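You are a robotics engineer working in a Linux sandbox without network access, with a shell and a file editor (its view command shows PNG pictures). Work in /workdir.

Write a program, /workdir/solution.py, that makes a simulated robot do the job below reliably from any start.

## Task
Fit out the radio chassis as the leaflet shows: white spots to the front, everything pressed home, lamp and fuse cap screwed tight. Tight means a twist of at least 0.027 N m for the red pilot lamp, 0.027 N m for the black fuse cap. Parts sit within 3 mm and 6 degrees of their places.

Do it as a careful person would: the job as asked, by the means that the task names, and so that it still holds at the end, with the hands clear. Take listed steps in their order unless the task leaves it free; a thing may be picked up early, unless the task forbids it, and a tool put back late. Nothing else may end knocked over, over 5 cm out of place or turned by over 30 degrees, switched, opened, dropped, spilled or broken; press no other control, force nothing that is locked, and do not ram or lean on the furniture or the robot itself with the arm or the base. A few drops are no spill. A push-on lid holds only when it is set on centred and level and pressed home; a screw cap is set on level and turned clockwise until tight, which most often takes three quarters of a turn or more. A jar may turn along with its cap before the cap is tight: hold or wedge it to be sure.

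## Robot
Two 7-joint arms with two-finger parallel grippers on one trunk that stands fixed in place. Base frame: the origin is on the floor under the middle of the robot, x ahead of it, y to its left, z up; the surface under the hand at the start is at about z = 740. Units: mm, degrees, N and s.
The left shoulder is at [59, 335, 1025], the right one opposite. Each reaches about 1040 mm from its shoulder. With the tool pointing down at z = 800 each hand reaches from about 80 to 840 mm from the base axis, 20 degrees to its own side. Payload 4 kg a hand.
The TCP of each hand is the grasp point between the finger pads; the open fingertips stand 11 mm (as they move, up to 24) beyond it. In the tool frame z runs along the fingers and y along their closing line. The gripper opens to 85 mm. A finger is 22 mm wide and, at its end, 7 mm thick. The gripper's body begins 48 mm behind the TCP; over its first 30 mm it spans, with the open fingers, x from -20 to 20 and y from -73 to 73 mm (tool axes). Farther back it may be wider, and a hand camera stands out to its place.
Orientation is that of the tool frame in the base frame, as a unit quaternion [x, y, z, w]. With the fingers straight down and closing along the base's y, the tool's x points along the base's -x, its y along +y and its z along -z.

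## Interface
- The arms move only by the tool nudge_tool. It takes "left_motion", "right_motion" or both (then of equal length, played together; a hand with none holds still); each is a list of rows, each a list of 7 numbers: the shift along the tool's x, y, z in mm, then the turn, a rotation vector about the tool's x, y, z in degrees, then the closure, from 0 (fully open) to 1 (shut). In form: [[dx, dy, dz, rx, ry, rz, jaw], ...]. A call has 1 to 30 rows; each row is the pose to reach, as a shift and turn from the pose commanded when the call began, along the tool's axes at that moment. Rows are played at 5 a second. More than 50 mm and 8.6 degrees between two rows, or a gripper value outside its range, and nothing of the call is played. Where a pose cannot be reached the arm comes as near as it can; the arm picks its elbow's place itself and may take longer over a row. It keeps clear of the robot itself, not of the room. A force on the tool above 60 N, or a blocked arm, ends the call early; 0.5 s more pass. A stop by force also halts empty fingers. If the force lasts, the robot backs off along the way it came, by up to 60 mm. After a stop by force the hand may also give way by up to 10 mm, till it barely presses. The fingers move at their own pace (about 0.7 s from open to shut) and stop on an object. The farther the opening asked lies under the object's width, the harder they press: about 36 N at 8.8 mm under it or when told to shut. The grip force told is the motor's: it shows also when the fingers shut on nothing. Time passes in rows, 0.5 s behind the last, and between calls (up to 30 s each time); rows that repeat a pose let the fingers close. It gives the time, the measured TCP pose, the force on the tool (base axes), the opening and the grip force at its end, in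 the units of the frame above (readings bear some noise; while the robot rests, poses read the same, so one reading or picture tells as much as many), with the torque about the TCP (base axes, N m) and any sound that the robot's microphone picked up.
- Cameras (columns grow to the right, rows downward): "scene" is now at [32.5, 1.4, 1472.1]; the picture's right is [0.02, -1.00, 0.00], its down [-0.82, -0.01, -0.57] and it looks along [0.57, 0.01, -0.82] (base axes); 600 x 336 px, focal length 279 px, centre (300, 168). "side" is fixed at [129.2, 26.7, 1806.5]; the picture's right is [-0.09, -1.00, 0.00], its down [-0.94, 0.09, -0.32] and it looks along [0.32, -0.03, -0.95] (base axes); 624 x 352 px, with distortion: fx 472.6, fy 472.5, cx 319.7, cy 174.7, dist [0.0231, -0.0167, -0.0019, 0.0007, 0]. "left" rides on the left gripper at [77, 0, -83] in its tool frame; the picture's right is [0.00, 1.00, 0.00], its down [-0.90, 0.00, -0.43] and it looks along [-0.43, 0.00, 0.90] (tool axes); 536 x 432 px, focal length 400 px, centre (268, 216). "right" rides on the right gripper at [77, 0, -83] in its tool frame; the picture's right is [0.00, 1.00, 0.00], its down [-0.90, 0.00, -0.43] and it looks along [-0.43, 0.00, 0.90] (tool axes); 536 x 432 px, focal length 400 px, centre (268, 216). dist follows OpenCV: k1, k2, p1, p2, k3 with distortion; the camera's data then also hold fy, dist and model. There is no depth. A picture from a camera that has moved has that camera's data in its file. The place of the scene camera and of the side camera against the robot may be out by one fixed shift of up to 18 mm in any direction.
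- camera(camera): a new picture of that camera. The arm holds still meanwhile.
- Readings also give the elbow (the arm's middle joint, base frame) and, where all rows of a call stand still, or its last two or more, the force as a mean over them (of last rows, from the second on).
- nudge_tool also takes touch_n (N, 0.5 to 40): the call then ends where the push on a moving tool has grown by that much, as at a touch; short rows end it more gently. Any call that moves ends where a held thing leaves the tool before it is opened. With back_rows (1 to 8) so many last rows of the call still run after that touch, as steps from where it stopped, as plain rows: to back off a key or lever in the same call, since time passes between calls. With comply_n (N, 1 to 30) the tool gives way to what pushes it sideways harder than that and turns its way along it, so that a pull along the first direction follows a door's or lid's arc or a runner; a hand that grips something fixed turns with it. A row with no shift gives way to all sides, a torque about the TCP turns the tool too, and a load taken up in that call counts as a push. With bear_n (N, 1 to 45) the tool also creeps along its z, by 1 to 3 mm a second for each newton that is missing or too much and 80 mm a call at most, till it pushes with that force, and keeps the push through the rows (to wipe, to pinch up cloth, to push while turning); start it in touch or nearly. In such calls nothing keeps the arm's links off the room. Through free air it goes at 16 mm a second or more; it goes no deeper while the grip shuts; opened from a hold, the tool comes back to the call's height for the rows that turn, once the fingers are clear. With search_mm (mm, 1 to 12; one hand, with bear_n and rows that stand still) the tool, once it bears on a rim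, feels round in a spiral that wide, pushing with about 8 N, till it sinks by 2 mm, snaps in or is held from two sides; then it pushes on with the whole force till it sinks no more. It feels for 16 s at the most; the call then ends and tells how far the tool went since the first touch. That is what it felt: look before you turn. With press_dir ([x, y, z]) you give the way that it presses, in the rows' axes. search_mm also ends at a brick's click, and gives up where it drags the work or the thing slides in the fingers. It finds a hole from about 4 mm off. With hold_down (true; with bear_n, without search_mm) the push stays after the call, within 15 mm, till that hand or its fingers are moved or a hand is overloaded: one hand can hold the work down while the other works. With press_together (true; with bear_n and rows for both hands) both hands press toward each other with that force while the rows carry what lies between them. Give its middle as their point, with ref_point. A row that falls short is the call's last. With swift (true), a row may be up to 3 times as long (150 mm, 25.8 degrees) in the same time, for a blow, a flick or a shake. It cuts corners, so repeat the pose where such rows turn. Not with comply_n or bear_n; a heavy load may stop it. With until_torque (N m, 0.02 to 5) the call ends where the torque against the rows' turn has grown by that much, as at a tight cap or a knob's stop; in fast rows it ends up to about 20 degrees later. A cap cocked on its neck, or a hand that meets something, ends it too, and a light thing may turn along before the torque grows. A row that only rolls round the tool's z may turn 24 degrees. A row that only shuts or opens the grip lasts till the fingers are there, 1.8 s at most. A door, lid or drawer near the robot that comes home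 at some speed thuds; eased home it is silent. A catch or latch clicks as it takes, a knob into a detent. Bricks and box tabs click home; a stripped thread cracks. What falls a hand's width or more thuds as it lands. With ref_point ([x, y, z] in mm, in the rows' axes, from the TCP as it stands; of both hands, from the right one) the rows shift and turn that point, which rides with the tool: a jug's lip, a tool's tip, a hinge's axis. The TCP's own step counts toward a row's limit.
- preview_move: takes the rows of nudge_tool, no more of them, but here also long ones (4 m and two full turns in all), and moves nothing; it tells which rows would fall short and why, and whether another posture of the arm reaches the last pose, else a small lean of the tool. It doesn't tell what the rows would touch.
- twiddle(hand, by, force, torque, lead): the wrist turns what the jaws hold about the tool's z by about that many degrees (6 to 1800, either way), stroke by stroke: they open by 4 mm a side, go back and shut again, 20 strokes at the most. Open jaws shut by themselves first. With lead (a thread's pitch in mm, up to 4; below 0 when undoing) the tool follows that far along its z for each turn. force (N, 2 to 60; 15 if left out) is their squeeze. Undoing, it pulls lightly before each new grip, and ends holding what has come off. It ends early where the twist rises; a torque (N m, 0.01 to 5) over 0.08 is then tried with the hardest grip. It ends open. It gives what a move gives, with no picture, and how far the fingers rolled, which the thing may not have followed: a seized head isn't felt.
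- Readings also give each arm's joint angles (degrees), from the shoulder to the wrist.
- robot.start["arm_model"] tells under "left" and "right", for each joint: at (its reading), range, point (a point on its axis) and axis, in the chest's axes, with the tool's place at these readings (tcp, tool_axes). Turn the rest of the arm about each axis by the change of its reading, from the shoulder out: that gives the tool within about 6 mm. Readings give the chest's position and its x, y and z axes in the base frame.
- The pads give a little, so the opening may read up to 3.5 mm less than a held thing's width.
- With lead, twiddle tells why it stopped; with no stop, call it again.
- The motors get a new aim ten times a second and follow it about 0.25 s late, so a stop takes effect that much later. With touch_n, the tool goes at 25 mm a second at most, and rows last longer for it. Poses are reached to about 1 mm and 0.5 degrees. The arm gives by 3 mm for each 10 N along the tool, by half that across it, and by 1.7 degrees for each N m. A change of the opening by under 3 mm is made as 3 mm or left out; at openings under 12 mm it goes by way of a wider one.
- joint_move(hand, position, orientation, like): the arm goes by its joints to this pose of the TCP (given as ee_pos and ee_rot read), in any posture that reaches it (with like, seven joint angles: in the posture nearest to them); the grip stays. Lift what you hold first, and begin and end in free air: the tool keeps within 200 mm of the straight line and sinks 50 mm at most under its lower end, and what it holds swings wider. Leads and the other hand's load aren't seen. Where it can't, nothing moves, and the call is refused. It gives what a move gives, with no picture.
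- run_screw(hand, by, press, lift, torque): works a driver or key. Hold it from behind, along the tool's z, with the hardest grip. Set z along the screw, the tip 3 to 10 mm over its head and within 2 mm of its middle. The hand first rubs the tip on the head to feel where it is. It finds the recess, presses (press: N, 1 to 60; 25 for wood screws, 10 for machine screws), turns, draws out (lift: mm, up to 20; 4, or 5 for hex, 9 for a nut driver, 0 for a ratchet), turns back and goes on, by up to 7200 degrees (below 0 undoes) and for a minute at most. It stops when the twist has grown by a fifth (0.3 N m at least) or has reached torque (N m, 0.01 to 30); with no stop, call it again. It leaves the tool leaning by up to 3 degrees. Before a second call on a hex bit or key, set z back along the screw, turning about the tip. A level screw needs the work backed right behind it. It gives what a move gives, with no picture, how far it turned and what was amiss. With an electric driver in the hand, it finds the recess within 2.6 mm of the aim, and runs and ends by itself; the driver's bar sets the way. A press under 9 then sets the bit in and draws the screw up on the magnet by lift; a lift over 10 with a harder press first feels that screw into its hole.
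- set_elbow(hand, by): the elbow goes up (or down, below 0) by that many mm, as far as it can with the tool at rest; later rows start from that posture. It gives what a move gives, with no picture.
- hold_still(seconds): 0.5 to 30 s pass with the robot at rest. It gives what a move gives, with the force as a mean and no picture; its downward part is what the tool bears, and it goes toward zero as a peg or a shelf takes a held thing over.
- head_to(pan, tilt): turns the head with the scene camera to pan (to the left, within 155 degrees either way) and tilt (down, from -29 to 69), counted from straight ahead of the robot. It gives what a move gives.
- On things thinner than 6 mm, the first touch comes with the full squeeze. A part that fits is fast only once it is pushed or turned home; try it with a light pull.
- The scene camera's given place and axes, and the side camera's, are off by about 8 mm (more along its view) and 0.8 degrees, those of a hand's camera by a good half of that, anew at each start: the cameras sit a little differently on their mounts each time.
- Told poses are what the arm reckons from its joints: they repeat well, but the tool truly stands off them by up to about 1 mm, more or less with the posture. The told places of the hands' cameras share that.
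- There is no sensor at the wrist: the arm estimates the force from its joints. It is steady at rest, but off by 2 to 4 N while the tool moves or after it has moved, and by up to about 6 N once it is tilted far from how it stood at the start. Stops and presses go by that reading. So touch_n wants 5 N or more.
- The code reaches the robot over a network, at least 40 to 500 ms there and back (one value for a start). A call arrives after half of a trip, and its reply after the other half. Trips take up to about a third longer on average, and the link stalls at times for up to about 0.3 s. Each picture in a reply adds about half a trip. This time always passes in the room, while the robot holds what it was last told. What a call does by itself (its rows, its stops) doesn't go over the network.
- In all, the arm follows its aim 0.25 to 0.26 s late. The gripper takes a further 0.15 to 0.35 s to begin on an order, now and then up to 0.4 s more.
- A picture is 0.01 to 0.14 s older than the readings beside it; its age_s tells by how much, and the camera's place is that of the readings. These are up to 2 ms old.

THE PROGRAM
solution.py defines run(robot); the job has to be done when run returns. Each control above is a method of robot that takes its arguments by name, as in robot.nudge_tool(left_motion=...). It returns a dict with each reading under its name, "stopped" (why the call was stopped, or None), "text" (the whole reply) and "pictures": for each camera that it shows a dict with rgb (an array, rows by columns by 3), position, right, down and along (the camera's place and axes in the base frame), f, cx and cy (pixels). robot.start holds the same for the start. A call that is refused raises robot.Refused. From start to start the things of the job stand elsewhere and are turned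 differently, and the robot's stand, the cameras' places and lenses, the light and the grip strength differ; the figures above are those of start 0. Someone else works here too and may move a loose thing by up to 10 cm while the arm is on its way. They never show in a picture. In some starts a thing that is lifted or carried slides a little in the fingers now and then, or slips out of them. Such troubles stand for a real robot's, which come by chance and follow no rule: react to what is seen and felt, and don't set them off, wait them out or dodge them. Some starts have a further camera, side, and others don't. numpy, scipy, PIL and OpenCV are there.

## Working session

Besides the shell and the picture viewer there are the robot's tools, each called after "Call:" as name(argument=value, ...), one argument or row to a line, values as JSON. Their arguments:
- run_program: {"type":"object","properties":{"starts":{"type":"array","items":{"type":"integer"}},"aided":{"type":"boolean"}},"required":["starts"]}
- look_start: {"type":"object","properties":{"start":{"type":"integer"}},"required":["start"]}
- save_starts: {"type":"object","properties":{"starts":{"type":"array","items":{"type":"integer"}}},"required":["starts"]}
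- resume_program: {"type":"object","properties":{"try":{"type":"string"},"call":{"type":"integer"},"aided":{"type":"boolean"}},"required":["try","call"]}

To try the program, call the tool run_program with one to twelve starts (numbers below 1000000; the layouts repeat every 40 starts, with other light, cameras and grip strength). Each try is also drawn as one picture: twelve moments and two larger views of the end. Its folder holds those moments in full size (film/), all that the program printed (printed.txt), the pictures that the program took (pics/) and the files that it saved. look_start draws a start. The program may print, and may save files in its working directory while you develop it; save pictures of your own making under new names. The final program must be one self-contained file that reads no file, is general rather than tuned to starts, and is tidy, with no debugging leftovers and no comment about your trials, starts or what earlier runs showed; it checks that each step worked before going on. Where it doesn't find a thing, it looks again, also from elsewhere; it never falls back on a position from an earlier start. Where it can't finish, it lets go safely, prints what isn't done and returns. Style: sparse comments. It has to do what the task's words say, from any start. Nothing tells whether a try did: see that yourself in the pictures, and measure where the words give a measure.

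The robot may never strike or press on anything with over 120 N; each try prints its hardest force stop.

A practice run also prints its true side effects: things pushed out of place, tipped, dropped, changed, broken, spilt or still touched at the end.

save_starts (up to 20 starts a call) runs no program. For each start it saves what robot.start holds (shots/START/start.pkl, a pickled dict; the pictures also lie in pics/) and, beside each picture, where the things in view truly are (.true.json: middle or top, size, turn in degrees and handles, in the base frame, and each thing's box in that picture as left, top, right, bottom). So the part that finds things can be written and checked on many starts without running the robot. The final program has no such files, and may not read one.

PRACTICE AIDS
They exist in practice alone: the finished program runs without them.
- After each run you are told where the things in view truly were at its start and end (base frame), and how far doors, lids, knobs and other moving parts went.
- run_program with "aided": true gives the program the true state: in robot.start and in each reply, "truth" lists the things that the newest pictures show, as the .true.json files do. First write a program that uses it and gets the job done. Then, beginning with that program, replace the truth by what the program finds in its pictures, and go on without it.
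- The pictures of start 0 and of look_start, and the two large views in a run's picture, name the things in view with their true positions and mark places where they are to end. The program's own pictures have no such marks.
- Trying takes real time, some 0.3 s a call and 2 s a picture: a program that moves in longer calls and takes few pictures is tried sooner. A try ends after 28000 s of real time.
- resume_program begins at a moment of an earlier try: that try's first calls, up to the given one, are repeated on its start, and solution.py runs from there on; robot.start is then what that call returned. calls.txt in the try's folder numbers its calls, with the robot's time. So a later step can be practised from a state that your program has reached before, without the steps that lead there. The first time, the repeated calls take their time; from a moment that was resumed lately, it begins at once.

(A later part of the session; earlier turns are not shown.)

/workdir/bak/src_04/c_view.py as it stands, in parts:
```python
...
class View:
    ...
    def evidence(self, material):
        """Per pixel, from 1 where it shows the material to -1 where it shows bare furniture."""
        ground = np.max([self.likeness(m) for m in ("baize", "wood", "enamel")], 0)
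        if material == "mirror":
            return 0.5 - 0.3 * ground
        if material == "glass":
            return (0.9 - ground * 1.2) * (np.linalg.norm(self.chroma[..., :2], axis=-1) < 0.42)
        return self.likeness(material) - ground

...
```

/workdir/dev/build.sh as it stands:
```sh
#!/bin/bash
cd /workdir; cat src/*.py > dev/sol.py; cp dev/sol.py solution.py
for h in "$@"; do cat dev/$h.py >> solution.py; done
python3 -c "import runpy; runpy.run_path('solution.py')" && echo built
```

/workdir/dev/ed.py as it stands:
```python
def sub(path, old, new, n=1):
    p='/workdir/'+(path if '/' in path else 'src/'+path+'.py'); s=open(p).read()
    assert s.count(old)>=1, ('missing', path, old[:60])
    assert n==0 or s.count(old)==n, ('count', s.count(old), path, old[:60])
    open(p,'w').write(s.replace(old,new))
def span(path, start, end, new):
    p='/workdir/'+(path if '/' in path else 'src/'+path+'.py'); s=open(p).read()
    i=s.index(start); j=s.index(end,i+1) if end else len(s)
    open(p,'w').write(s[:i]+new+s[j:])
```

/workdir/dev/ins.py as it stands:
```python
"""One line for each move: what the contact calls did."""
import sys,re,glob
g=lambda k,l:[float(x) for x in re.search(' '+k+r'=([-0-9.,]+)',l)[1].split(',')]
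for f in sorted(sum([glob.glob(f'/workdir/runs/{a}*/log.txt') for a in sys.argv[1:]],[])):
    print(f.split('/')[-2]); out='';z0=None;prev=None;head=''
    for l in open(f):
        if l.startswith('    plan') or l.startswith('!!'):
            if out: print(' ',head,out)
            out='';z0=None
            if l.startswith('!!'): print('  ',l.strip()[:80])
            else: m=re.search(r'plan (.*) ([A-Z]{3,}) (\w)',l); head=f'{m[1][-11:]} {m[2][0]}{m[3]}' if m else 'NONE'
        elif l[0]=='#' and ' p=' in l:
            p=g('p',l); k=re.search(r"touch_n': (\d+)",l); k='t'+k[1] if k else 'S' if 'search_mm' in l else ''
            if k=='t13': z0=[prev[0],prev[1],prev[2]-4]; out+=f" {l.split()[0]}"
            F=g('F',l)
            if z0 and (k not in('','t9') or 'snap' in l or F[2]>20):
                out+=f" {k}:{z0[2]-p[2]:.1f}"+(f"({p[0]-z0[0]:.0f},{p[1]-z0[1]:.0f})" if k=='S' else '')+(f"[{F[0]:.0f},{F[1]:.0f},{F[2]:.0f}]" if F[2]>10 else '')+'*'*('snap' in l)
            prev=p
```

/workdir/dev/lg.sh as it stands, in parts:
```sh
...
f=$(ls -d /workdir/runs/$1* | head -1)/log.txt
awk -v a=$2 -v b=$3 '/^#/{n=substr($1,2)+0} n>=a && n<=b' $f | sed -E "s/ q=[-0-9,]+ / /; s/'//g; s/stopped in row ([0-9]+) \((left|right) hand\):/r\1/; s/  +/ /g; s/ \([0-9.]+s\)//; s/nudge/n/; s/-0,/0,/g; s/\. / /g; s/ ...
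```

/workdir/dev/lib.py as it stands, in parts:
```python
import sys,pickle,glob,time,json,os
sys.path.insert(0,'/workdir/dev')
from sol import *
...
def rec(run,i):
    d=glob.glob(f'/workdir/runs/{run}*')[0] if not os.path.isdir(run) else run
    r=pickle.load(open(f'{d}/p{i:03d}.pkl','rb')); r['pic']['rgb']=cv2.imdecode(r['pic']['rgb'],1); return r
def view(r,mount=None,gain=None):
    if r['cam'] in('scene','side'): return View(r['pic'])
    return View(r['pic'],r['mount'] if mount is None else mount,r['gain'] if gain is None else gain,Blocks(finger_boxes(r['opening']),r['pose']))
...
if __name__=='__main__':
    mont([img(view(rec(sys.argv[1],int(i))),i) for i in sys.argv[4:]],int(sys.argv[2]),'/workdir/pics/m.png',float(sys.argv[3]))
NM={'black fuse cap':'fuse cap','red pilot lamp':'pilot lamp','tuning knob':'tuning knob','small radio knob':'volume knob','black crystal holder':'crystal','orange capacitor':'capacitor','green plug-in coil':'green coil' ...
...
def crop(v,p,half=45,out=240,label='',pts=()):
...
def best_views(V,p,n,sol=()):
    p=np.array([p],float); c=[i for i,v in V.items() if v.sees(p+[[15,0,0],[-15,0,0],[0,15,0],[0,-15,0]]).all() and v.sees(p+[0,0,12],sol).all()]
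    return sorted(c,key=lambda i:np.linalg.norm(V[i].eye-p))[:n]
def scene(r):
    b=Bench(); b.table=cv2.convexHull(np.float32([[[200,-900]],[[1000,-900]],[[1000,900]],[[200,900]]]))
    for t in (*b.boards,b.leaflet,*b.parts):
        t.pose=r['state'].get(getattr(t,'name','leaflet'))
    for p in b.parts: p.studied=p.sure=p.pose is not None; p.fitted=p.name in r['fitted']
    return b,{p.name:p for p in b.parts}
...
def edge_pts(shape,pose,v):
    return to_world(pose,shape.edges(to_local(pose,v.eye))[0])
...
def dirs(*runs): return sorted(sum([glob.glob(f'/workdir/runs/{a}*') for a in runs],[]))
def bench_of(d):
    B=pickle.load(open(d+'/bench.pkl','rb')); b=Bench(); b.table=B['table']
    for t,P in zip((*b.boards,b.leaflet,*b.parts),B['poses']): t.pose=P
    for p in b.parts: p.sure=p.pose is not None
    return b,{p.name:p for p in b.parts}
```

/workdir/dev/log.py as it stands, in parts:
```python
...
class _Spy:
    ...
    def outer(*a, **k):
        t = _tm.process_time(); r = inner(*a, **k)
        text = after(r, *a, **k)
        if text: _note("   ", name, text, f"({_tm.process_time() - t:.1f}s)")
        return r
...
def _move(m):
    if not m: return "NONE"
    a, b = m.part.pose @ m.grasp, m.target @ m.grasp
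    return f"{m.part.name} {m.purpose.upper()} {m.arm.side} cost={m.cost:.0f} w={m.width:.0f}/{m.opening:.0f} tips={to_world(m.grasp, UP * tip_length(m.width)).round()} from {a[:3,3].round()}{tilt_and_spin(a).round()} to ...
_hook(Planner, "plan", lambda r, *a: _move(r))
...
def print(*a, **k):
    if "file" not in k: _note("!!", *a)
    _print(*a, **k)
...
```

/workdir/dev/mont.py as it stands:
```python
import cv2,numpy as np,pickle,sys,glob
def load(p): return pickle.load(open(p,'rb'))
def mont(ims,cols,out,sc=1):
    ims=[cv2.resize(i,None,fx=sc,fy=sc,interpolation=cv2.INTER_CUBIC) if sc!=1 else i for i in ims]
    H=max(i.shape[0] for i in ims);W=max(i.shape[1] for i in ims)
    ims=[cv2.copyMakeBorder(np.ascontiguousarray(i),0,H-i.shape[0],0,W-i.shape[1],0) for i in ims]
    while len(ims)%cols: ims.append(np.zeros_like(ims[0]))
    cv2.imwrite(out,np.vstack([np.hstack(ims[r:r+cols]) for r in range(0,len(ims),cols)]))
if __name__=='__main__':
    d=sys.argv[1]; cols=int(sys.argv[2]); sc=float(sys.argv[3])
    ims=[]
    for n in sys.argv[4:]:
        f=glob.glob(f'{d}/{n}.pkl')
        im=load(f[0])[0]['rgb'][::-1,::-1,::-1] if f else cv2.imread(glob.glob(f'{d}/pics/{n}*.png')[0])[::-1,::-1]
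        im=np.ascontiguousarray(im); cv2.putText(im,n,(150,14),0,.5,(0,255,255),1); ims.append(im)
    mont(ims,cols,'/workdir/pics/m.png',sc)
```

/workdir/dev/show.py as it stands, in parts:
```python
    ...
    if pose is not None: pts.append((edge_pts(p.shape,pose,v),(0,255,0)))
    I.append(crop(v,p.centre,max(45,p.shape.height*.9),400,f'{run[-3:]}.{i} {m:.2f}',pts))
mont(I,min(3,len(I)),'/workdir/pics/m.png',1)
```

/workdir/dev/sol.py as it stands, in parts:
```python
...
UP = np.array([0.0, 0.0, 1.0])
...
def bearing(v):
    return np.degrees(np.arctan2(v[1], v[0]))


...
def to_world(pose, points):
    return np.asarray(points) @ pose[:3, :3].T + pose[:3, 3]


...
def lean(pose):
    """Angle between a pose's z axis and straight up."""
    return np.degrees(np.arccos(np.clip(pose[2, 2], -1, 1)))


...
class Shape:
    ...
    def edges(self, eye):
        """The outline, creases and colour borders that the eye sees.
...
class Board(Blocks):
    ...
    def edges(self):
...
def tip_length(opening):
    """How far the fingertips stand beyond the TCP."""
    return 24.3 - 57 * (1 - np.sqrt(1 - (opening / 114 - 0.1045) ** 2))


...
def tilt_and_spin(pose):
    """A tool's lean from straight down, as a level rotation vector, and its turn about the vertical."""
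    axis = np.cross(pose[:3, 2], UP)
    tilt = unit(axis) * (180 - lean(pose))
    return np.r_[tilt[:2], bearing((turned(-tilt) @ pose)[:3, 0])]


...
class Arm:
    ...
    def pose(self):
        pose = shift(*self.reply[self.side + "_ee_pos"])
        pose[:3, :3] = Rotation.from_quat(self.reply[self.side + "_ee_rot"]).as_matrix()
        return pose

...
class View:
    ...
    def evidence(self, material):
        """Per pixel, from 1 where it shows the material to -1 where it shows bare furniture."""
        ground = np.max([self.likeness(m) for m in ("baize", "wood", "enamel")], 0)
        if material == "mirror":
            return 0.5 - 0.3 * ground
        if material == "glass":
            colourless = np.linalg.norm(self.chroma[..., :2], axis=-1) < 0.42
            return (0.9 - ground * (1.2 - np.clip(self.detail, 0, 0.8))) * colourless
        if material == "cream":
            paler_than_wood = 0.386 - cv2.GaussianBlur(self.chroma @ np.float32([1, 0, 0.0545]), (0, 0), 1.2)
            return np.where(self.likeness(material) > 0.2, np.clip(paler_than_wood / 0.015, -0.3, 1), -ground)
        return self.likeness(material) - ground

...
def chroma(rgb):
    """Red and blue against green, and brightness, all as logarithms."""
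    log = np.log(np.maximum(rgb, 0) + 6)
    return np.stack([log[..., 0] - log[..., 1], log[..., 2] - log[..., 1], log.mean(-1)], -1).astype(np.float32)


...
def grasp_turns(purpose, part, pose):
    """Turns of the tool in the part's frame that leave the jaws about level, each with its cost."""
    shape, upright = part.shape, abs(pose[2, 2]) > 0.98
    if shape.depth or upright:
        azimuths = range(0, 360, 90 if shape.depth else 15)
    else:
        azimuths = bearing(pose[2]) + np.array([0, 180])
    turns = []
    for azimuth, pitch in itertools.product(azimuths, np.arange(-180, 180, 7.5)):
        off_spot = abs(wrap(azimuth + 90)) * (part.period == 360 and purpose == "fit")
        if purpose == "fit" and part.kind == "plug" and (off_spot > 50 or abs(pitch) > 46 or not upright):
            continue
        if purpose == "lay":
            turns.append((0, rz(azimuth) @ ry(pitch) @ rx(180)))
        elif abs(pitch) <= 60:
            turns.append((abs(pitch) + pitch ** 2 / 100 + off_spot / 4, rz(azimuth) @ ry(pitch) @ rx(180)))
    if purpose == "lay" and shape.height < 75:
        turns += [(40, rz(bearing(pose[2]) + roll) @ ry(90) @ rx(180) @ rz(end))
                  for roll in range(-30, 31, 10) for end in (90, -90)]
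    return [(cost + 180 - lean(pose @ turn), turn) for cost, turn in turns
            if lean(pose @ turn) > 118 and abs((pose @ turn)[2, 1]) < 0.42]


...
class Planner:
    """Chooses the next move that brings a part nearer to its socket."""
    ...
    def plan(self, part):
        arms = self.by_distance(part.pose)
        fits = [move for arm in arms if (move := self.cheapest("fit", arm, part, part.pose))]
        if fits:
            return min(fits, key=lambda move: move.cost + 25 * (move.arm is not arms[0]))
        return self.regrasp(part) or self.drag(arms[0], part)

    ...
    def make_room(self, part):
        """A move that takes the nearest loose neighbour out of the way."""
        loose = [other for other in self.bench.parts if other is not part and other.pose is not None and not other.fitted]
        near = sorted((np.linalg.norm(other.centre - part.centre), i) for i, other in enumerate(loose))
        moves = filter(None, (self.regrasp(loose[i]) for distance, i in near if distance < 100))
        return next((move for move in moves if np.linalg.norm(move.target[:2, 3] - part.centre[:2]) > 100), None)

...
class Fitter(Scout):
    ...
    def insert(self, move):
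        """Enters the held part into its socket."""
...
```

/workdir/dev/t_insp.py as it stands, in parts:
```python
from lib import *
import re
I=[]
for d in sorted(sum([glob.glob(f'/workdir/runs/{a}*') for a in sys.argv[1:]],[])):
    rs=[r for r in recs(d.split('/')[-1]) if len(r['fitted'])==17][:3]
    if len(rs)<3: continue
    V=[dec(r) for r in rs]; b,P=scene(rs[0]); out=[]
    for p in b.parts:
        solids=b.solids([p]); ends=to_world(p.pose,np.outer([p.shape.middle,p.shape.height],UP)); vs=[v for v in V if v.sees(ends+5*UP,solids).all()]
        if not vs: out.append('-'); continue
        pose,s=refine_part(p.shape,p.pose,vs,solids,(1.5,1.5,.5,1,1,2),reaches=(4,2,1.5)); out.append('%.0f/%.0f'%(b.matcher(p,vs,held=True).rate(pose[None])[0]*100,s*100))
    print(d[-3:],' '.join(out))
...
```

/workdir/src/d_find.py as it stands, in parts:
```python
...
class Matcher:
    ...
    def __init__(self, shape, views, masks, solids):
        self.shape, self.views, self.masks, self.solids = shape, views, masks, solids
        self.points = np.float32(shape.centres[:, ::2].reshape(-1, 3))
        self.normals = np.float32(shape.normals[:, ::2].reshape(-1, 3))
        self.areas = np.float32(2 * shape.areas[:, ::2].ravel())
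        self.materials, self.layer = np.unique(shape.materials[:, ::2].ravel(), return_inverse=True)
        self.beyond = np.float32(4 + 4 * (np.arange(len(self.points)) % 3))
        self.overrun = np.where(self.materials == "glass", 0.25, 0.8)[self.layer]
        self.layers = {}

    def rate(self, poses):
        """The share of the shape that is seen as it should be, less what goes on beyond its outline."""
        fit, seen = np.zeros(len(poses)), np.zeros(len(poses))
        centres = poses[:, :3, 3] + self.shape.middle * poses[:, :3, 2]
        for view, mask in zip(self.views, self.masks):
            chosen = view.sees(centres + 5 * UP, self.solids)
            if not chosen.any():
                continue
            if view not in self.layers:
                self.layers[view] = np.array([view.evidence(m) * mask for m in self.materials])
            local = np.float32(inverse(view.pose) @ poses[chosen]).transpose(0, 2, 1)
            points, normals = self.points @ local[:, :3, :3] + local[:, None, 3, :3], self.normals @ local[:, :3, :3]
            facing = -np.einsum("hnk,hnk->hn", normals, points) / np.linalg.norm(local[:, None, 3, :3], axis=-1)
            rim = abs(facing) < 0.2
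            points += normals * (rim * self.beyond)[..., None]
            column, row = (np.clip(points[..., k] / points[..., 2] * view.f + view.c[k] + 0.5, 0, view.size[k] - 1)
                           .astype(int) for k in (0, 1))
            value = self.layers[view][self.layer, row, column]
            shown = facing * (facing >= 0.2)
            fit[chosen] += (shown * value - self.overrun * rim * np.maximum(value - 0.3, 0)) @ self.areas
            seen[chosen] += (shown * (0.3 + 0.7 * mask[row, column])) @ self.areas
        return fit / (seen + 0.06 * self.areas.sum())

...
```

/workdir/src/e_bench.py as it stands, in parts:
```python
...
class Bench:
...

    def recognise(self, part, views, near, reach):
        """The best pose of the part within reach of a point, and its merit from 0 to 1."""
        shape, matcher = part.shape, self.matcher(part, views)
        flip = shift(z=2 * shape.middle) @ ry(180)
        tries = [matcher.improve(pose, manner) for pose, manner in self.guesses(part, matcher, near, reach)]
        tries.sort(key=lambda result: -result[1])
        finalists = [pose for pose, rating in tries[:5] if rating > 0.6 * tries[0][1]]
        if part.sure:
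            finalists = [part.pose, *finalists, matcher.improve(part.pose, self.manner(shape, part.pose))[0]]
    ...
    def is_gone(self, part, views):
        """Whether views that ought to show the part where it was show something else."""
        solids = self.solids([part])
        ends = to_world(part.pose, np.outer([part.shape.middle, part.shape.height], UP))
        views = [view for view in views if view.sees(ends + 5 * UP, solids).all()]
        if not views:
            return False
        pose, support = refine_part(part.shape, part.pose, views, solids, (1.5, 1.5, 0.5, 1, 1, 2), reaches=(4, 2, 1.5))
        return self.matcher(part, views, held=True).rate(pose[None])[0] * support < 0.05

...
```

```bash
cd /workdir && python3 - <<'E'
import sys; sys.path.insert(0,'/workdir/dev')
from ed import *
sub('d_find','''        self.overrun = np.where(self.materials == "glass", 0.25, 0.8)[self.layer]
''','')
sub('d_find','self.overrun * rim * np','overrun * rim * np')
sub('d_find','def rate(self, poses):','def rate(self, poses, overrun=0.8):')
sub('c_view','''            colourless = np.linalg.norm(self.chroma[..., :2], axis=-1) < 0.42
            return (0.9 - ground * (1.2 - np.clip(self.detail, 0, 0.8))) * colourless
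''','''            return (0.9 - ground * 1.2) * (np.linalg.norm(self.chroma[..., :2], axis=-1) < 0.42)
''')
sub('e_bench','''rate(pose[None])[0] * support < 0.05''','''rate(pose[None], overrun=0)[0] * support < 0.05''')
E
dev/build.sh log; python3 dev/t_insp.py 015 017 | awk '{print $1,$15}' | tr '\n' ';' & python3 dev/t_survey.py 015 017 | awk '{s=$1" "$8" "$15" "$16; for(i=19;i<=NF;i++) if($i!~/3,[01]/ && $i~/[:\[]|^0/) s=s" "$i; printf "%s; ", s}' > /tmp/o; wait; echo; cat /tmp/o; python3 - <<'E'
import sys; sys.path.insert(0,'/workdir/dev')
from lib import *
I=[]
for d in dirs('017_start167','017_start199','017_start184'):
    b,P=bench_of(d); p=P['crystal']; V={i:view(rec(d,i)) for i in range(7,13)}
    for i in (best_views(V,p.centre,4)*4)[:4]: I.append(crop(V[i],p.centre,45,200,f'{d[-3:]}.{i}',[(edge_pts(p.shape,p.pose,V[i]),(0,255,0))]))
mont(I,6,'/workdir/pics/m.png',1)
E
```

```text
built
124 32/62;129 16/54;133 13/65;153 13/60;167 7/60;172 19/68;176 1/40;182 21/58;183 4/36;184 35/49;187 13/40;190 37/59;196 44/60;199 11/61;
124 79 50 63 0.18; 129 87 50 89 0.34; 133 76 77 72 0.20; 142 79 52 84 0.27; 153 82 51 64 0.29; 156 76 70 69 0.23; 166 72 79 68 0.28; 167 74 51 66 0.21; 172 87 53 71 0.28; 174 82 55 70 0.35; 176 77 64 92 0.31; 182 70 52 93 0.21; 183 71 46 67 0.17; 184 66 45 66 crystal[4,13] 0.29; 187 76 65 56 valve:CHANGED valve:CHANGED 0.31; 190 88 71 67 0.23; 196 82 77 67 capacitor[3,4] 0.27; 199 39 75 86 0.21; 
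```

View /workdir/pics/m.png

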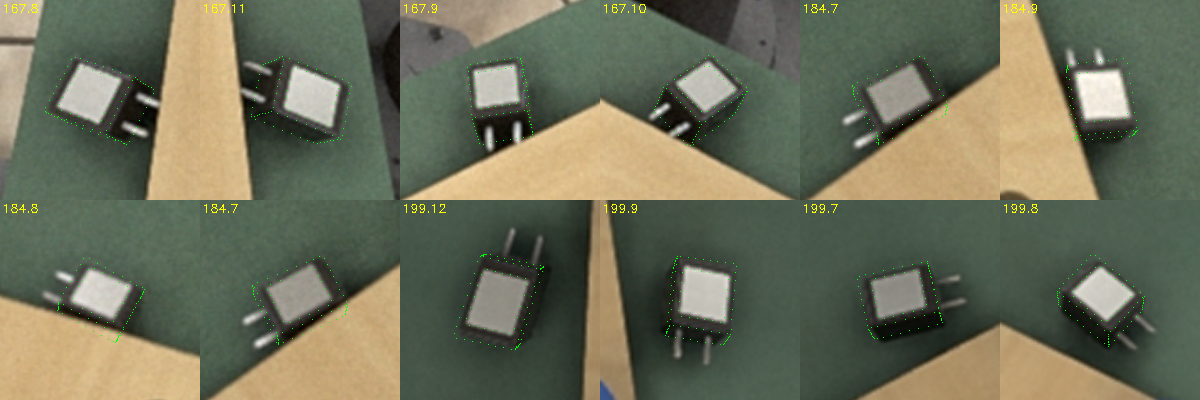

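```bash
cd /workdir && sed -i 's/rate(pose\[None\])\[0\]\*100/rate(pose[None],0)[0]*100/' dev/t_insp.py; awk '/PIC/{p=$2} /(recognise|plan|make_room|is_gone|!!) (gold|red|NONE)|plan (clear|grey)/{print p, $0}' runs/017_start166/log.txt | sed -E 's/ +/ /g; s/recognise //; s/ valve//' | cut -c1-150 | awk '!s[$2 $3 $4 substr($5,1,6)]++' | head -24
```

```text
PIC12 red n=6 merit=0.99 at=[832. 317. 754.] lean=88 err=[ 0.4 0.8 -0.1] tilt=88/88 yaw=178/-177.0 (1.0s)
PIC12 gold n=6 merit=1.06 at=[495. 267. 755.] lean=89 err=[0.2 0.5 0. ] tilt=89/88 yaw=178/-175.0 (0.9s)
PIC76 plan clear DRAG left cost=37 w=0/0 tips=[ 13. 5. -18.] from [826. 285. 780.][ -3. -15. -11.] to [821. 258. 780.][ -3. -15. -11.] (2.9s)
PIC126 plan grey FIT left cost=43 w=38/50 tips=[-2. 4. 55.] from [728. 201. 823.][ 4. -14. -162.] to [699. -22. 858.][ 5. -14. -162.] (0.1s)
PIC130 gold n=2 merit=1.23 at=[495. 267. 755.] lean=89 err=[-0.1 0.8 -0. ] tilt=89/88 yaw=178/-175.0 (0.5s)
PIC130 plan NONE (1.1s)
PIC130 make_room NONE (0.0s)
PIC130 !! gold: there is no way to take it
PIC133 gold n=3 merit=1.00 at=[495. 267. 756.] lean=89 err=[0.3 0.7 0.3] tilt=89/88 yaw=179/-175.0 (0.5s)
PIC135 gold n=2 merit=1.22 at=[496. 267. 756.] lean=89 err=[0.6 0.9 0.2] tilt=89/88 yaw=179/-175.0 (0.4s)
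PIC135 plan NONE (1.0s)
PIC138 gold n=3 merit=1.02 at=[495. 267. 757.] lean=90 err=[0.6 0.7 0.5] tilt=90/88 yaw=179/-175.0 (0.6s)
PIC140 gold n=2 merit=1.16 at=[496. 267. 755.] lean=90 err=[ 0.6 0.7 -0.2] tilt=90/88 yaw=179/-175.0 (0.5s)
PIC142 red n=2 merit=1.20 at=[832. 317. 755.] lean=88 err=[ 0.1 0.7 -0.1] tilt=88/88 yaw=179/-177.0 (0.5s)
PIC142 plan red DRAG left cost=37 w=0/0 tips=[31. 7. 98.] from [799. 412. 787.][ 8. -12. 34.] to [813. 390. 787.][ 8. -12. 34.] (2.4s)
PIC143 red n=1 merit=0.98 at=[831. 317. 755.] lean=88 err=[-0.2 0.4 -0.1] tilt=88/88 yaw=178/-177.0 (0.2s)
PIC143 !! red: the hand was stopped on its way down
PIC146 red n=3 merit=0.94 at=[831. 317. 758.] lean=90 err=[-0.4 0.5 2. ] tilt=90/88 yaw=178/-177.0 (0.7s)
PIC146 gold n=3 merit=0.00 (0.0s)
PIC148 red n=2 merit=1.21 at=[831. 317. 756.] lean=90 err=[-0.2 0.6 0.5] tilt=90/88 yaw=178/-177.0 (0.5s)
PIC149 red n=1 merit=1.12 at=[832. 317. 759.] lean=92 err=[0.3 0.5 1.7] tilt=92/88 yaw=178/-177.0 (0.2s)
PIC152 red n=3 merit=0.97 at=[837. 316. 757.] lean=90 err=[-0.2 0.9 0.8] tilt=90/88 yaw=175/-177.0 (0.5s)
PIC154 red n=2 merit=1.16 at=[836. 316. 758.] lean=91 err=[-0.1 0.9 1.6] tilt=91/88 yaw=174/-177.0 (0.4s)
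PIC155 red n=1 merit=1.11 at=[837. 316. 759.] lean=91 err=[-0.1 0.8 1.6] tilt=91/88 yaw=175/-177.0 (0.1s)
```

```bash
cd /workdir && awk '/PIC/{p=$2} /plan (clear|red)/{print p, $0}' runs/017_start166/log.txt | sed -E 's/ +/ /g; s/ valve//; s/\. / /g' | cut -c1-140; python3 dev/lib.py 017_start166 3 0.75 7 9 11 74 129 141
```

```text
PIC76 plan clear DRAG left cost=37 w=0/0 tips=[ 13 5 -18.] from [826 285 780.][ -3 -15 -11.] to [821 258 780.][ -3 -15 -11.] (2.9s)
PIC82 plan clear DRAG left cost=37 w=0/0 tips=[ 14 1 -18.] from [823 269 779.][ -3 -15 -11.] to [818 243 779.][ -3 -15 -11.] (3.4s)
PIC88 plan clear DRAG left cost=37 w=0/0 tips=[ 14 5 -17.] from [822 253 780.][ -3 -15 -12.] to [816 226 780.][ -3 -15 -12.] (5.6s)
PIC94 plan clear DRAG left cost=37 w=0/0 tips=[ 16 7 -17.] from [819 236 782.][ -3 -15 -12.] to [814 210 782.][ -3 -15 -12.] (5.7s)
PIC100 plan clear DRAG left cost=37 w=0/0 tips=[ 15 17 -16.] from [815 222 792.][ -3 -15 -12.] to [809 196 792.][ -3 -15 -12.] (5.7s)
PIC106 plan clear DRAG left cost=37 w=0/0 tips=[ 16 15 -17.] from [815 220 793.][ -3 -15 -12.] to [809 194 793.][ -3 -15 -12.] (6.3s)
PIC112 plan clear DRAG left cost=37 w=0/0 tips=[ 16 15 -16.] from [814 218 792.][ -3 -15 -12.] to [809 192 792.][ -3 -15 -12.] (5.7s)
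PIC118 plan clear DRAG left cost=37 w=0/0 tips=[ 16 14 -16.] from [814 216 791.][ -3 -15 -12.] to [809 189 791.][ -3 -15 -12.] (5.6s)
PIC124 plan clear DRAG left cost=37 w=0/0 tips=[ 16 16 -16.] from [814 213 793.][ -3 -15 -12.] to [808 187 793.][ -3 -15 -12.] (6.2s)
PIC142 plan red DRAG left cost=37 w=0/0 tips=[31 7 98.] from [799 412 787.][ 8 -12 34.] to [813 390 787.][ 8 -12 34.] (2.4s)
PIC148 plan red DRAG left cost=37 w=0/0 tips=[36 8 60.] from [791 380 788.][ -3 -15 -11.] to [817 374 788.][ -3 -15 -11.] (2.2s)
PIC154 plan red DRAG left cost=37 w=0/0 tips=[36 6 57.] from [800 378 787.][ -3 -15 -11.] to [827 372 787.][ -3 -15 -11.] (2.5s)
PIC160 plan red DRAG left cost=37 w=0/0 tips=[35 8 55.] from [789 380 787.][ -3 -15 -11.] to [815 374 787.][ -3 -15 -11.] (2.5s)
PIC166 plan red DRAG left cost=37 w=0/0 tips=[35 8 52.] from [806 376 787.][ -3 -15 -11.] to [832 371 787.][ -3 -15 -11.] (2.4s)
PIC172 plan red DRAG left cost=37 w=0/0 tips=[37 1 85.] from [825 402 781.][ 8 -12 34.] to [840 379 781.][ 8 -12 34.] (2.4s)
PIC178 plan red DRAG left cost=37 w=0/0 tips=[38 -2 48.] from [818 368 777.][ -3 -15 -11.] to [844 363 777.][ -3 -15 -11.] (2.7s)
PIC194 plan clear DRAG left cost=37 w=0/0 tips=[ 15 4 -17.] from [813 212 780.][ -3 -15 -12.] to [808 185 780.][ -3 -15 -12.] (5.3s)
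PIC200 plan clear DRAG left cost=37 w=0/0 tips=[51 -2 29.] from [845 159 777.][-25 -17 -57.] to [822 144 777.][-25 -17 -57.] (3.2s)
PIC206 plan clear DRAG left cost=37 w=0/0 tips=[50 -2 31.] from [841 157 778.][-25 -17 -57.] to [819 142 778.][-25 -17 -57.] (3.4s)
PIC212 plan clear DRAG left cost=37 w=0/0 tips=[ 20 1 -16.] from [805 194 779.][ -3 -15 -12.] to [800 168 779.][ -3 -15 -12.] (6.6s)
PIC218 plan clear LAY left cost=84 w=29/36 tips=[-0 -5 30.] from [789 146 770.][-39 -3 94.] to [699 298 788.][-42 7 80.] (0.5s)
PIC222 plan clear STAND left cost=133 w=29/41 tips=[-0 -4 21.] from [695 272 787.][47 -7 82.] to [657 288 786.][-35 13 69.] (0.4s)
PIC226 plan clear FIT left cost=54 w=40/52 tips=[-0 3 63.] from [655 277 831.][ 9 12 -37.] to [684 -80 866.][ -3 -15 168.] (0.1s)
```

View /workdir/pics/m.png

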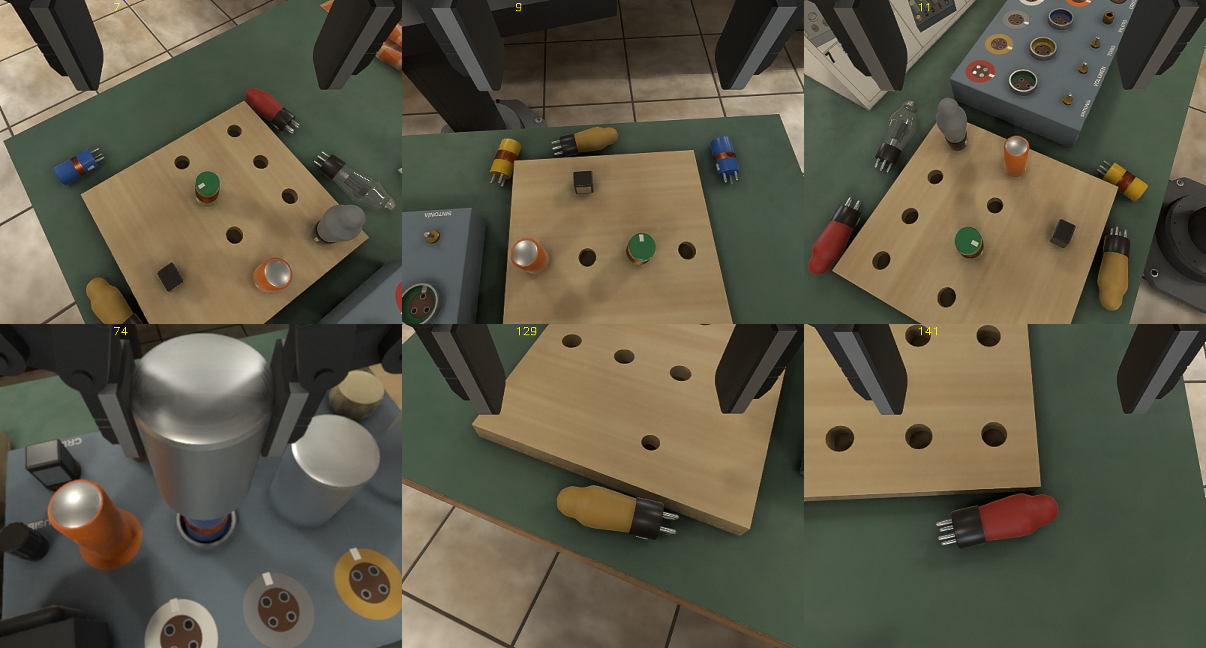

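```bash
cd /workdir && python3 - <<'E'
import sys; sys.path.insert(0,'/workdir/dev')
from ed import *
sub('f_plan','azimuths = bearing(pose[2]) + np.array([0, 180])','azimuths = bearing(pose[2]) + np.add.outer([0, 180], [0, 9, -9, 17, -17, 24, -24]).ravel()')
sub('f_plan','''    return [(cost + 180 - lean(pose @ turn), turn) for cost, turn in turns
            if lean(pose @ turn) > 118 and abs((pose @ turn)[2, 1]) < 0.42]''','''    return [(cost + 180 - lean(tool) + 60 * abs(tool[2, 1]), turn) for cost, turn in turns
            if lean(tool := pose @ turn) > 118 and abs(tool[2, 1]) < 0.42]''')
E
dev/build.sh log; cat > dev/t_plan.py <<'E'
"""planning chains with perfect execution; t_plan.py [-v] RUN..."""
from lib import *
vb='-v' in sys.argv
for d in dirs(*[a for a in sys.argv[1:] if a!='-v']):
    if not os.path.exists(d+'/bench.pkl'): continue
    n=int(d.split('start')[-1]); b,P=bench_of(d)
    class R: start=pickle.load(open(f'/workdir/shots/{n%40}/start.pkl','rb'))
    pl=Planner(b,(Arm(R,'left'),Arm(R,'right'))); line=f'{n%40}:'; t0=time.time(); tm=0
    for step in b.steps:
      for p in step*2:
        if p.fitted: continue
        if p.pose is None: line+=f' {p.name}:UNSEEN'; p.fitted=True; continue
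        s=''
        for k in range(6):
            t=time.time(); m=pl.plan(p) or pl.make_room(p); tm=max(tm,time.time()-t)
            if not m: s+='NONE!!!'; break
            a,z=m.part.pose@m.grasp,m.target@m.grasp
            if vb and (m.purpose!='fit' or m.cost>60): print(f"  {m.part.name} {m.purpose} {m.arm.side} {m.cost:.0f} w={m.width:.0f}/{m.opening:.0f} tips={to_world(m.grasp, UP * tip_length(m.width)).round()} {a[:3,3].round()}{tilt_and_spin(a).round()} roll {np.degrees(np.arcsin(a[2,1])):.0f} > {z[:3,3].round()}{tilt_and_spin(z).round()} {time.time()-t:.1f}s".replace('. ',' ').replace('.]',']'))
            s+=m.purpose[0].upper()+('*' if m.part is not p else '')+f'{m.cost:.0f}'+(f'r{np.degrees(np.arcsin(abs(a[2,1]))):.0f}' if abs(a[2,1])>.1 and m.purpose!='drag' else ''); m.part.pose=m.target
            if m.purpose=='fit': p.fitted=True; break
        if len(s)>3 : line+=f' {p.name.split()[0][:4]}{p.name.split()[-1][0]}:{s}'
    print(line,f'({tm:.0f}s)',flush=True)
E
python3 dev/t_plan.py -v 017_start166; ls -d runs/0*/bench.pkl | sed -E 's/.*start([0-9]+).*/\1/' | awk '{print $1%40}' | sort -nu | tr '\n' ' '
```

```text
built
  blue coil stand left 166 w=28/40 tips=[-0 -4 44] [549 501 766][ -9 -44 168] roll 0 > [669 405 807][-34 -29 -50] 0.4s
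  yellow coil stand left 225 w=28/40 tips=[ 0 -5 55] [468 212 769][-13 -27 154] roll 0 > [736 275 813][-56 -21 -70] 0.4s
  clear valve drag left 37 w=0/0 tips=[ 14   1 -17] [826 286 781][ -3 -15 -11] roll 0 > [821 260 781][ -3 -15 -11] 4.3s
  clear valve lay left 71 w=40/47 tips=[ 2 -6 71] [806 165 776][ 12 -17  91] roll 17 > [715 293 795][ 13 -15 103] 1.6s
  clear valve stand left 166 w=29/41 tips=[ 0 -3 24] [710 332 791][ 33  -2 103] roll 9 > [663 352 784][-52  -7  98] 1.0s
  gold valve stand left 190 w=33/40 tips=[ 0 -3 64] [494 342 773][-29  -8  86] roll 9 > [640 236 822][-60  -5 -85] 1.2s
  red valve drag left 37 w=0/0 tips=[31  7 98] [799 412 787][  8 -12  34] roll 0 > [814 390 787][  8 -12  34] 2.7s
  red valve lay left 65 w=33/45 tips=[-2 -6 66] [844 360 773][  1 -17 -92] roll -17 > [719 336 792][  5 -16 -80] 0.5s
  red valve stand left 118 w=33/45 tips=[ 0 -5 57] [722 348 783][-57 -10 -80] roll 0 > [653 271 824][ 30   0 -90] 0.2s
6: bluec:S166F16 yellc:S225F16 cleav:D37L71r17S166r9F48 goldv:S190r9F43 redv:D37L65r17S118F34 (4s)
0 2 3 4 6 7 9 12 13 14 16 18 22 23 24 26 27 30 33 36 39 
```

```bash
cd /workdir && for r in 017_start187 017_start199 017_start184 015_start124 015_start133; do f=runs/$r/log.txt; n=$(grep -n "all the way down" $f | head -1 | cut -d: -f1); echo == $r; sed -n "$((n-18)),$((n-1))p" $f | grep -E "plan|load|touch_n.: 8|bear_n|PIC|board" | tail -7 | sed -E "s/ q=[-0-9,]+ / /; s/'//g; s/stopped in row ([0-9]+) \((left|right) hand\):/r\1/; s/  +/ /g; s/\. / /g" | cut -c1-150; done
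```

```text
== 017_start187
 plan grey valve STAND left cost=112 w=38/50 tips=[ 0 -5 61.] from [601 269 766.][ 55 10 100.] to [517 297 827.][-6 29 11.] (0.3s)
#439 PIC84 left
#445 PIC85 left
 load grey valve foot moved [ 2.2 -0.2 -1.8] turned [ 0.1 1.9 -0 ] T?
 board rack [0.3 1.1] 0.22 support=0.81 n=176
#447 t=938 l nudge12 {touch_n: 8} p=517.0,296.4,840.7 a=-6,31,11 w=38.5 F=-0,-0,1 r8 TOUCH 
#448 t=956 l nudge2 {bear_n: 9, search_mm: 4} p=518.4,298.9,839.1 a=-7,31,12 w=38.5 F=2,-0,8 [[1.2, 2.6, -1.5]]
== 017_start199
 plan grey valve STAND left cost=129 w=38/50 tips=[-0 -6 62.] from [426 334 787.][-42 -25 121.] to [481 276 826.][-37 0 -90.] (0.3s)
#426 PIC84 left
#433 PIC85 left
 load grey valve foot moved [-3 0.2 -3.9] turned [ 0.1 -4.1 0.1] T?
 board rack [ 0.7 -0.7] -0.0 support=1.00 n=54
#435 t=983 l nudge12 {touch_n: 8} p=481.0,275.5,836.1 a=-41,-0,-90 w=37.2 F=-1,-0,2 r9 TOUCH 
#436 t=1000 l nudge2 {bear_n: 9, search_mm: 4} p=477.9,269.2,836.0 a=-41,-2,-87 w=36.8 F=1,1,6 [[-3.2, -6.4, -0.2]]
== 017_start184
 plan red valve STAND left cost=144 w=33/45 tips=[-0 -9 61.] from [683 298 787.][ -25 14 -120.] to [617 261 819.][ 60 -2 -92.] (0.1s)
#567 PIC115 left
#573 PIC116 left
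 load red valve foot moved [0 0 0.] turned [0 0 0.] err=[-1 -1.4 0.7] tilt=0/1 yaw=-180/-47.0
 board rack [0.8 0.5] -0.05 support=0.63 n=63
#575 t=1305 l nudge12 {touch_n: 8} p=617.4,258.3,830.7 a=60,-1,-91 w=31.6 F=-2,4,0 r9 TOUCH 
#576 t=1322 l nudge2 {bear_n: 9, search_mm: 4} p=614.5,261.9,828.2 a=60,-1,-90 w=32.1 F=-3,10,6 [[-3.0, 3.9, -2.7]]
== 015_start124
 plan gold valve STAND left cost=153 w=33/45 tips=[-0 -7 59.] from [604 414 766.][-20 -38 152.] to [546 286 821.][-45 0 -90.] (0.3s)
#419 PIC73 left
#426 PIC74 left
 load gold valve foot moved [0 0 0.] turned [0 0 0.] err=[0.6 0.8 1.1] tilt=0/1 yaw=0/71.0
 board rack [0.2 0.4] 0.09 support=1.00 n=125
#428 t=995 l nudge12 {touch_n: 8} p=545.7,284.5,836.4 a=-45,0,-90 w=32.5 F=0,2,0 r8 TOUCH 
#429 t=1012 l nudge2 {bear_n: 9, search_mm: 4} p=548.2,281.7,834.5 a=-45,-2,-88 w=31.9 F=4,4,8 [[2.3, -3.2, -1.8]]
== 015_start133
#296 PIC66 left
#299 PIC67 left
 plan yellow coil LAY left cost=64 w=28/35 tips=[ -0 -10 21.] from [565 -16 768.][ -6 -4 -56.] to [572 131 787.][ -6 -4 -60.] (0.6s)
#301 PIC68 left
#307 PIC69 left
 load yellow coil foot moved [0 0 0.] turned [0 0 0.] err=[-1.4 0.8 4.8] tilt=90/99 yaw=30/-144.0
#308 t=786 l nudge12 {touch_n: 8} p=572.4,129.7,794.3 a=-6,-4,-60 w=27.4 F=0,-1,1 r11 TOUCH 
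```

```bash
cd /workdir && cat > dev/around.sh <<'E'
#!/bin/bash
# around.sh RUN pattern before after [nth] : log lines round a message
f=/workdir/runs/$1/log.txt; n=$(grep -n "$2" $f | sed -n "${5:-1}p" | cut -d: -f1)
sed -n "$((n-$3)),$((n+$4))p" $f | sed -E "s/ q=[-0-9,]+ / /; s/'//g; s/stopped in row ([0-9]+) \((left|right) hand\):/r\1/; s/  +/ /g; s/\. / /g; s/\.\]/]/g; s/ t=[0-9]+//; s/nudge/n/; s/ \([0-9.]+s\)//; s/-0([], ])/0\1/g" | cut -c1-150
E
chmod +x dev/around.sh; dev/around.sh 017_start166 "did not enter" 40 0 | grep -E "plan|load|: 13|bear_n|PIC|board|recog"; echo; dev/around.sh 017_start172 "did not enter" 46 14 | grep -E "plan|load|: 13|bear_n|PIC|board|recog|spot"
```

```text
 plan crystal FIT left cost=8 w=19/31 tips=[ 0 0 20] from [565 296 792][ 0 0 -101] to [ 546 -117 827][ 0 0 -101]
#182 PIC37 left
 recognise crystal n=1 merit=0.82 at=[565 296 748] lean=0 err=[-0.3 0 0.3] tilt=0/0 yaw=78/-102.0
#188 PIC38 left
 load crystal foot moved [0 0 0] turned [0 0 0] err=[-0.4 -0.4 2.3] tilt=0/1 yaw=78/-102.0
 board chassis [-0.3 -0.3] -0.06 support=0.57 n=65
#191 l n14 {touch_n: 13} p=546.4,-116.2,834.6 a=-1,0,-102 w=20.0 F=-1,1,0 r12 TOUCH 
#192 l n2 {bear_n: 15, search_mm: 3} p=543.9,-115.1,833.9 a=-2,-3,-102 w=20.0 F=-1,0,-2 r2 it sank and bears again, or is held from two sides; the com
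#195 PIC39 left
 load crystal foot moved [0 0 0] turned [0 0 0] err=[-0.3 -0.2 2.5] tilt=0/0 yaw=83/-97.0
 board chassis [ 0.4 -0.4] -0.04 support=0.66 n=59
#198 l n14 {touch_n: 13} p=545.9,-117.0,839.9 a=0,0,-98 w=20.0 F=-3,0,-2 r9 TOUCH 
#199 l n2 {bear_n: 15, search_mm: 3} p=545.7,-116.2,834.2 a=-1,0,-102 w=20.0 F=-2,0,0 r2 it sank and bears again, or is held from two sides; the comma
#202 PIC40 left
 load crystal foot moved [0 0 0] turned [0 0 0] err=[-0.1 0.1 3.2] tilt=0/1 yaw=75/-105.0
 board chassis [-0.5 -0.2] 0.02 support=0.57 n=65
#206 l n14 {touch_n: 13} p=545.8,-116.8,839.4 a=0,0,-105 w=20.0 F=-2,1,0 r9 TOUCH 
#207 l n2 {bear_n: 15, search_mm: 3} p=546.2,-114.6,838.7 a=-2,1,-105 w=20.0 F=-2,0,0 r2 it sank and bears again, or is held from two sides; the comma

#373 PIC72 left
 recognise clear valve n=1 merit=0.70 at=[756 309 746] lean=1 T?
 spot clear valve -107.5
 plan clear valve FIT left cost=56 w=40/52 tips=[ 3 3 58] from [754 309 825][-11 -9 126] to [ 686 -101 860][-13 -8 122]
#375 PIC73 left
 recognise clear valve n=1 merit=0.68 at=[756 309 746] lean=1 T?
 spot clear valve -0.9
#381 PIC74 left
 spot clear valve 0.5
 load clear valve foot moved [0 0 0] turned [0 0 0] T?
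 board chassis [ 1 -1] -0.08 support=0.77 n=98
#385 l n16 {touch_n: 13} p=683.9,-101.6,871.4 a=-12,-8,122 w=38.4 F=1,-2,0 r14 TOUCH 
#386 l n2 {bear_n: 15, search_mm: 3} p=684.5,-101.9,870.9 a=-12,-8,121 w=38.4 F=-4,2,7 [[0.9, -0.7, -0.4]]
#389 PIC75 left
 spot clear valve -1.7
 load clear valve foot moved [ 1.5 -0.1 5 ] turned [ 0 -0.4 0 ] T?
 board chassis [-0.3 0 ] 0.01 support=0.80 n=107
#392 l n16 {touch_n: 13} p=684.5,-101.8,877.8 a=-12,-9,126 w=38.4 F=0,0,1 r14 TOUCH 
#393 l n2 {bear_n: 15, search_mm: 3} p=685.4,-101.3,877.4 a=-12,-8,127 w=38.4 F=-5,0,8 [[0.7, 0.6, -0.4]]
#396 PIC76 left
 spot clear valve -1.2
 load clear valve foot moved [0 0 0] turned [0 0 0] T?
 board chassis [ 0.4 -0.3] 0.01 support=0.82 n=95
#400 l n16 {touch_n: 13} p=685.2,-101.7,877.4 a=-13,-7,118 w=38.4 F=2,-2,0 r15 TOUCH 
#401 l n2 {bear_n: 15, search_mm: 3} p=685.9,-101.3,876.6 a=-13,-7,119 w=38.4 F=-5,0,7 [[0.9, 0.5, -0.7]]
#404 PIC77 left
 spot clear valve 1.3
 load clear valve foot moved [0 0 0] turned [0 0 0] T?
 board rack [ 0.3 -0.3] 0.02 support=0.89 n=113
#413 PIC78 left
```

```bash
cd /workdir && python3 - <<'E'
import sys; sys.path.insert(0,'/workdir/dev')
from lib import *
I=[]
for run,i in [('017_start172',74),('017_start172',75),('017_start172',76),('015_start133',115),('015_start133',121),('015_start133',132)]:
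    r=rec(run,i); v=view(r); b,P=scene(r); p=P[r['load']]
    I.append(crop(v,to_world(p.pose,UP*35),32,400,f'{run[-3:]}.{i}',[(edge_pts(p.shape,p.pose,v),(0,255,0)),(to_world(b.chassis.pose,b.chassis.edges()[0]),(0,0,255))]))
mont(I,3,'/workdir/pics/m.png',1)
E
python3 dev/ins.py 017 | grep -v '!!' | awk '{k=$1; if($2~/coil|valve|knob/)k=$2; if($1=="clear")k="clear"; n[k]++; if($0~/ S:/){s[k]++; match($0,/\([-0-9,]+\)/); o[k]=o[k] substr($0,RSTART,RLENGTH)}} END{for(k in n) if(n[k]>1) print k,n[k],s[k],o[k]}'
```

```text
capacitor 11 1 (2,-2)
clear 12 8 (2,-1)(1,-1)(1,-3)(4,-0)(3,-1)(-0,1)(0,3)(0,-0)
knob 35 20 (0,-0)(-0,-2)(-1,-0)(-2,1)(-1,0)(-1,-0)(-1,-1)(-0,-0)(-1,-0)(-0,-2)(-0,-1)(-1,-0)(-0,-2)(-1,1)(-0,-1)(-1,-0)(-1,1)(0,1)(-1,0)(-1,0)
e 11  
crystal 12 1 (-2,2)
valve 31 11 (2,-0)(-0,1)(1,-0)(-1,-0)(4,1)(4,-0)(-1,-1)(4,0)(3,-0)(0,2)(3,1)
coil 55 8 (-0,1)(0,1)(-4,1)(1,-0)(-1,1)(-2,2)(-1,-2)(1,-0)
fuse 12 1 (-1,-1)
pilot 12  
```

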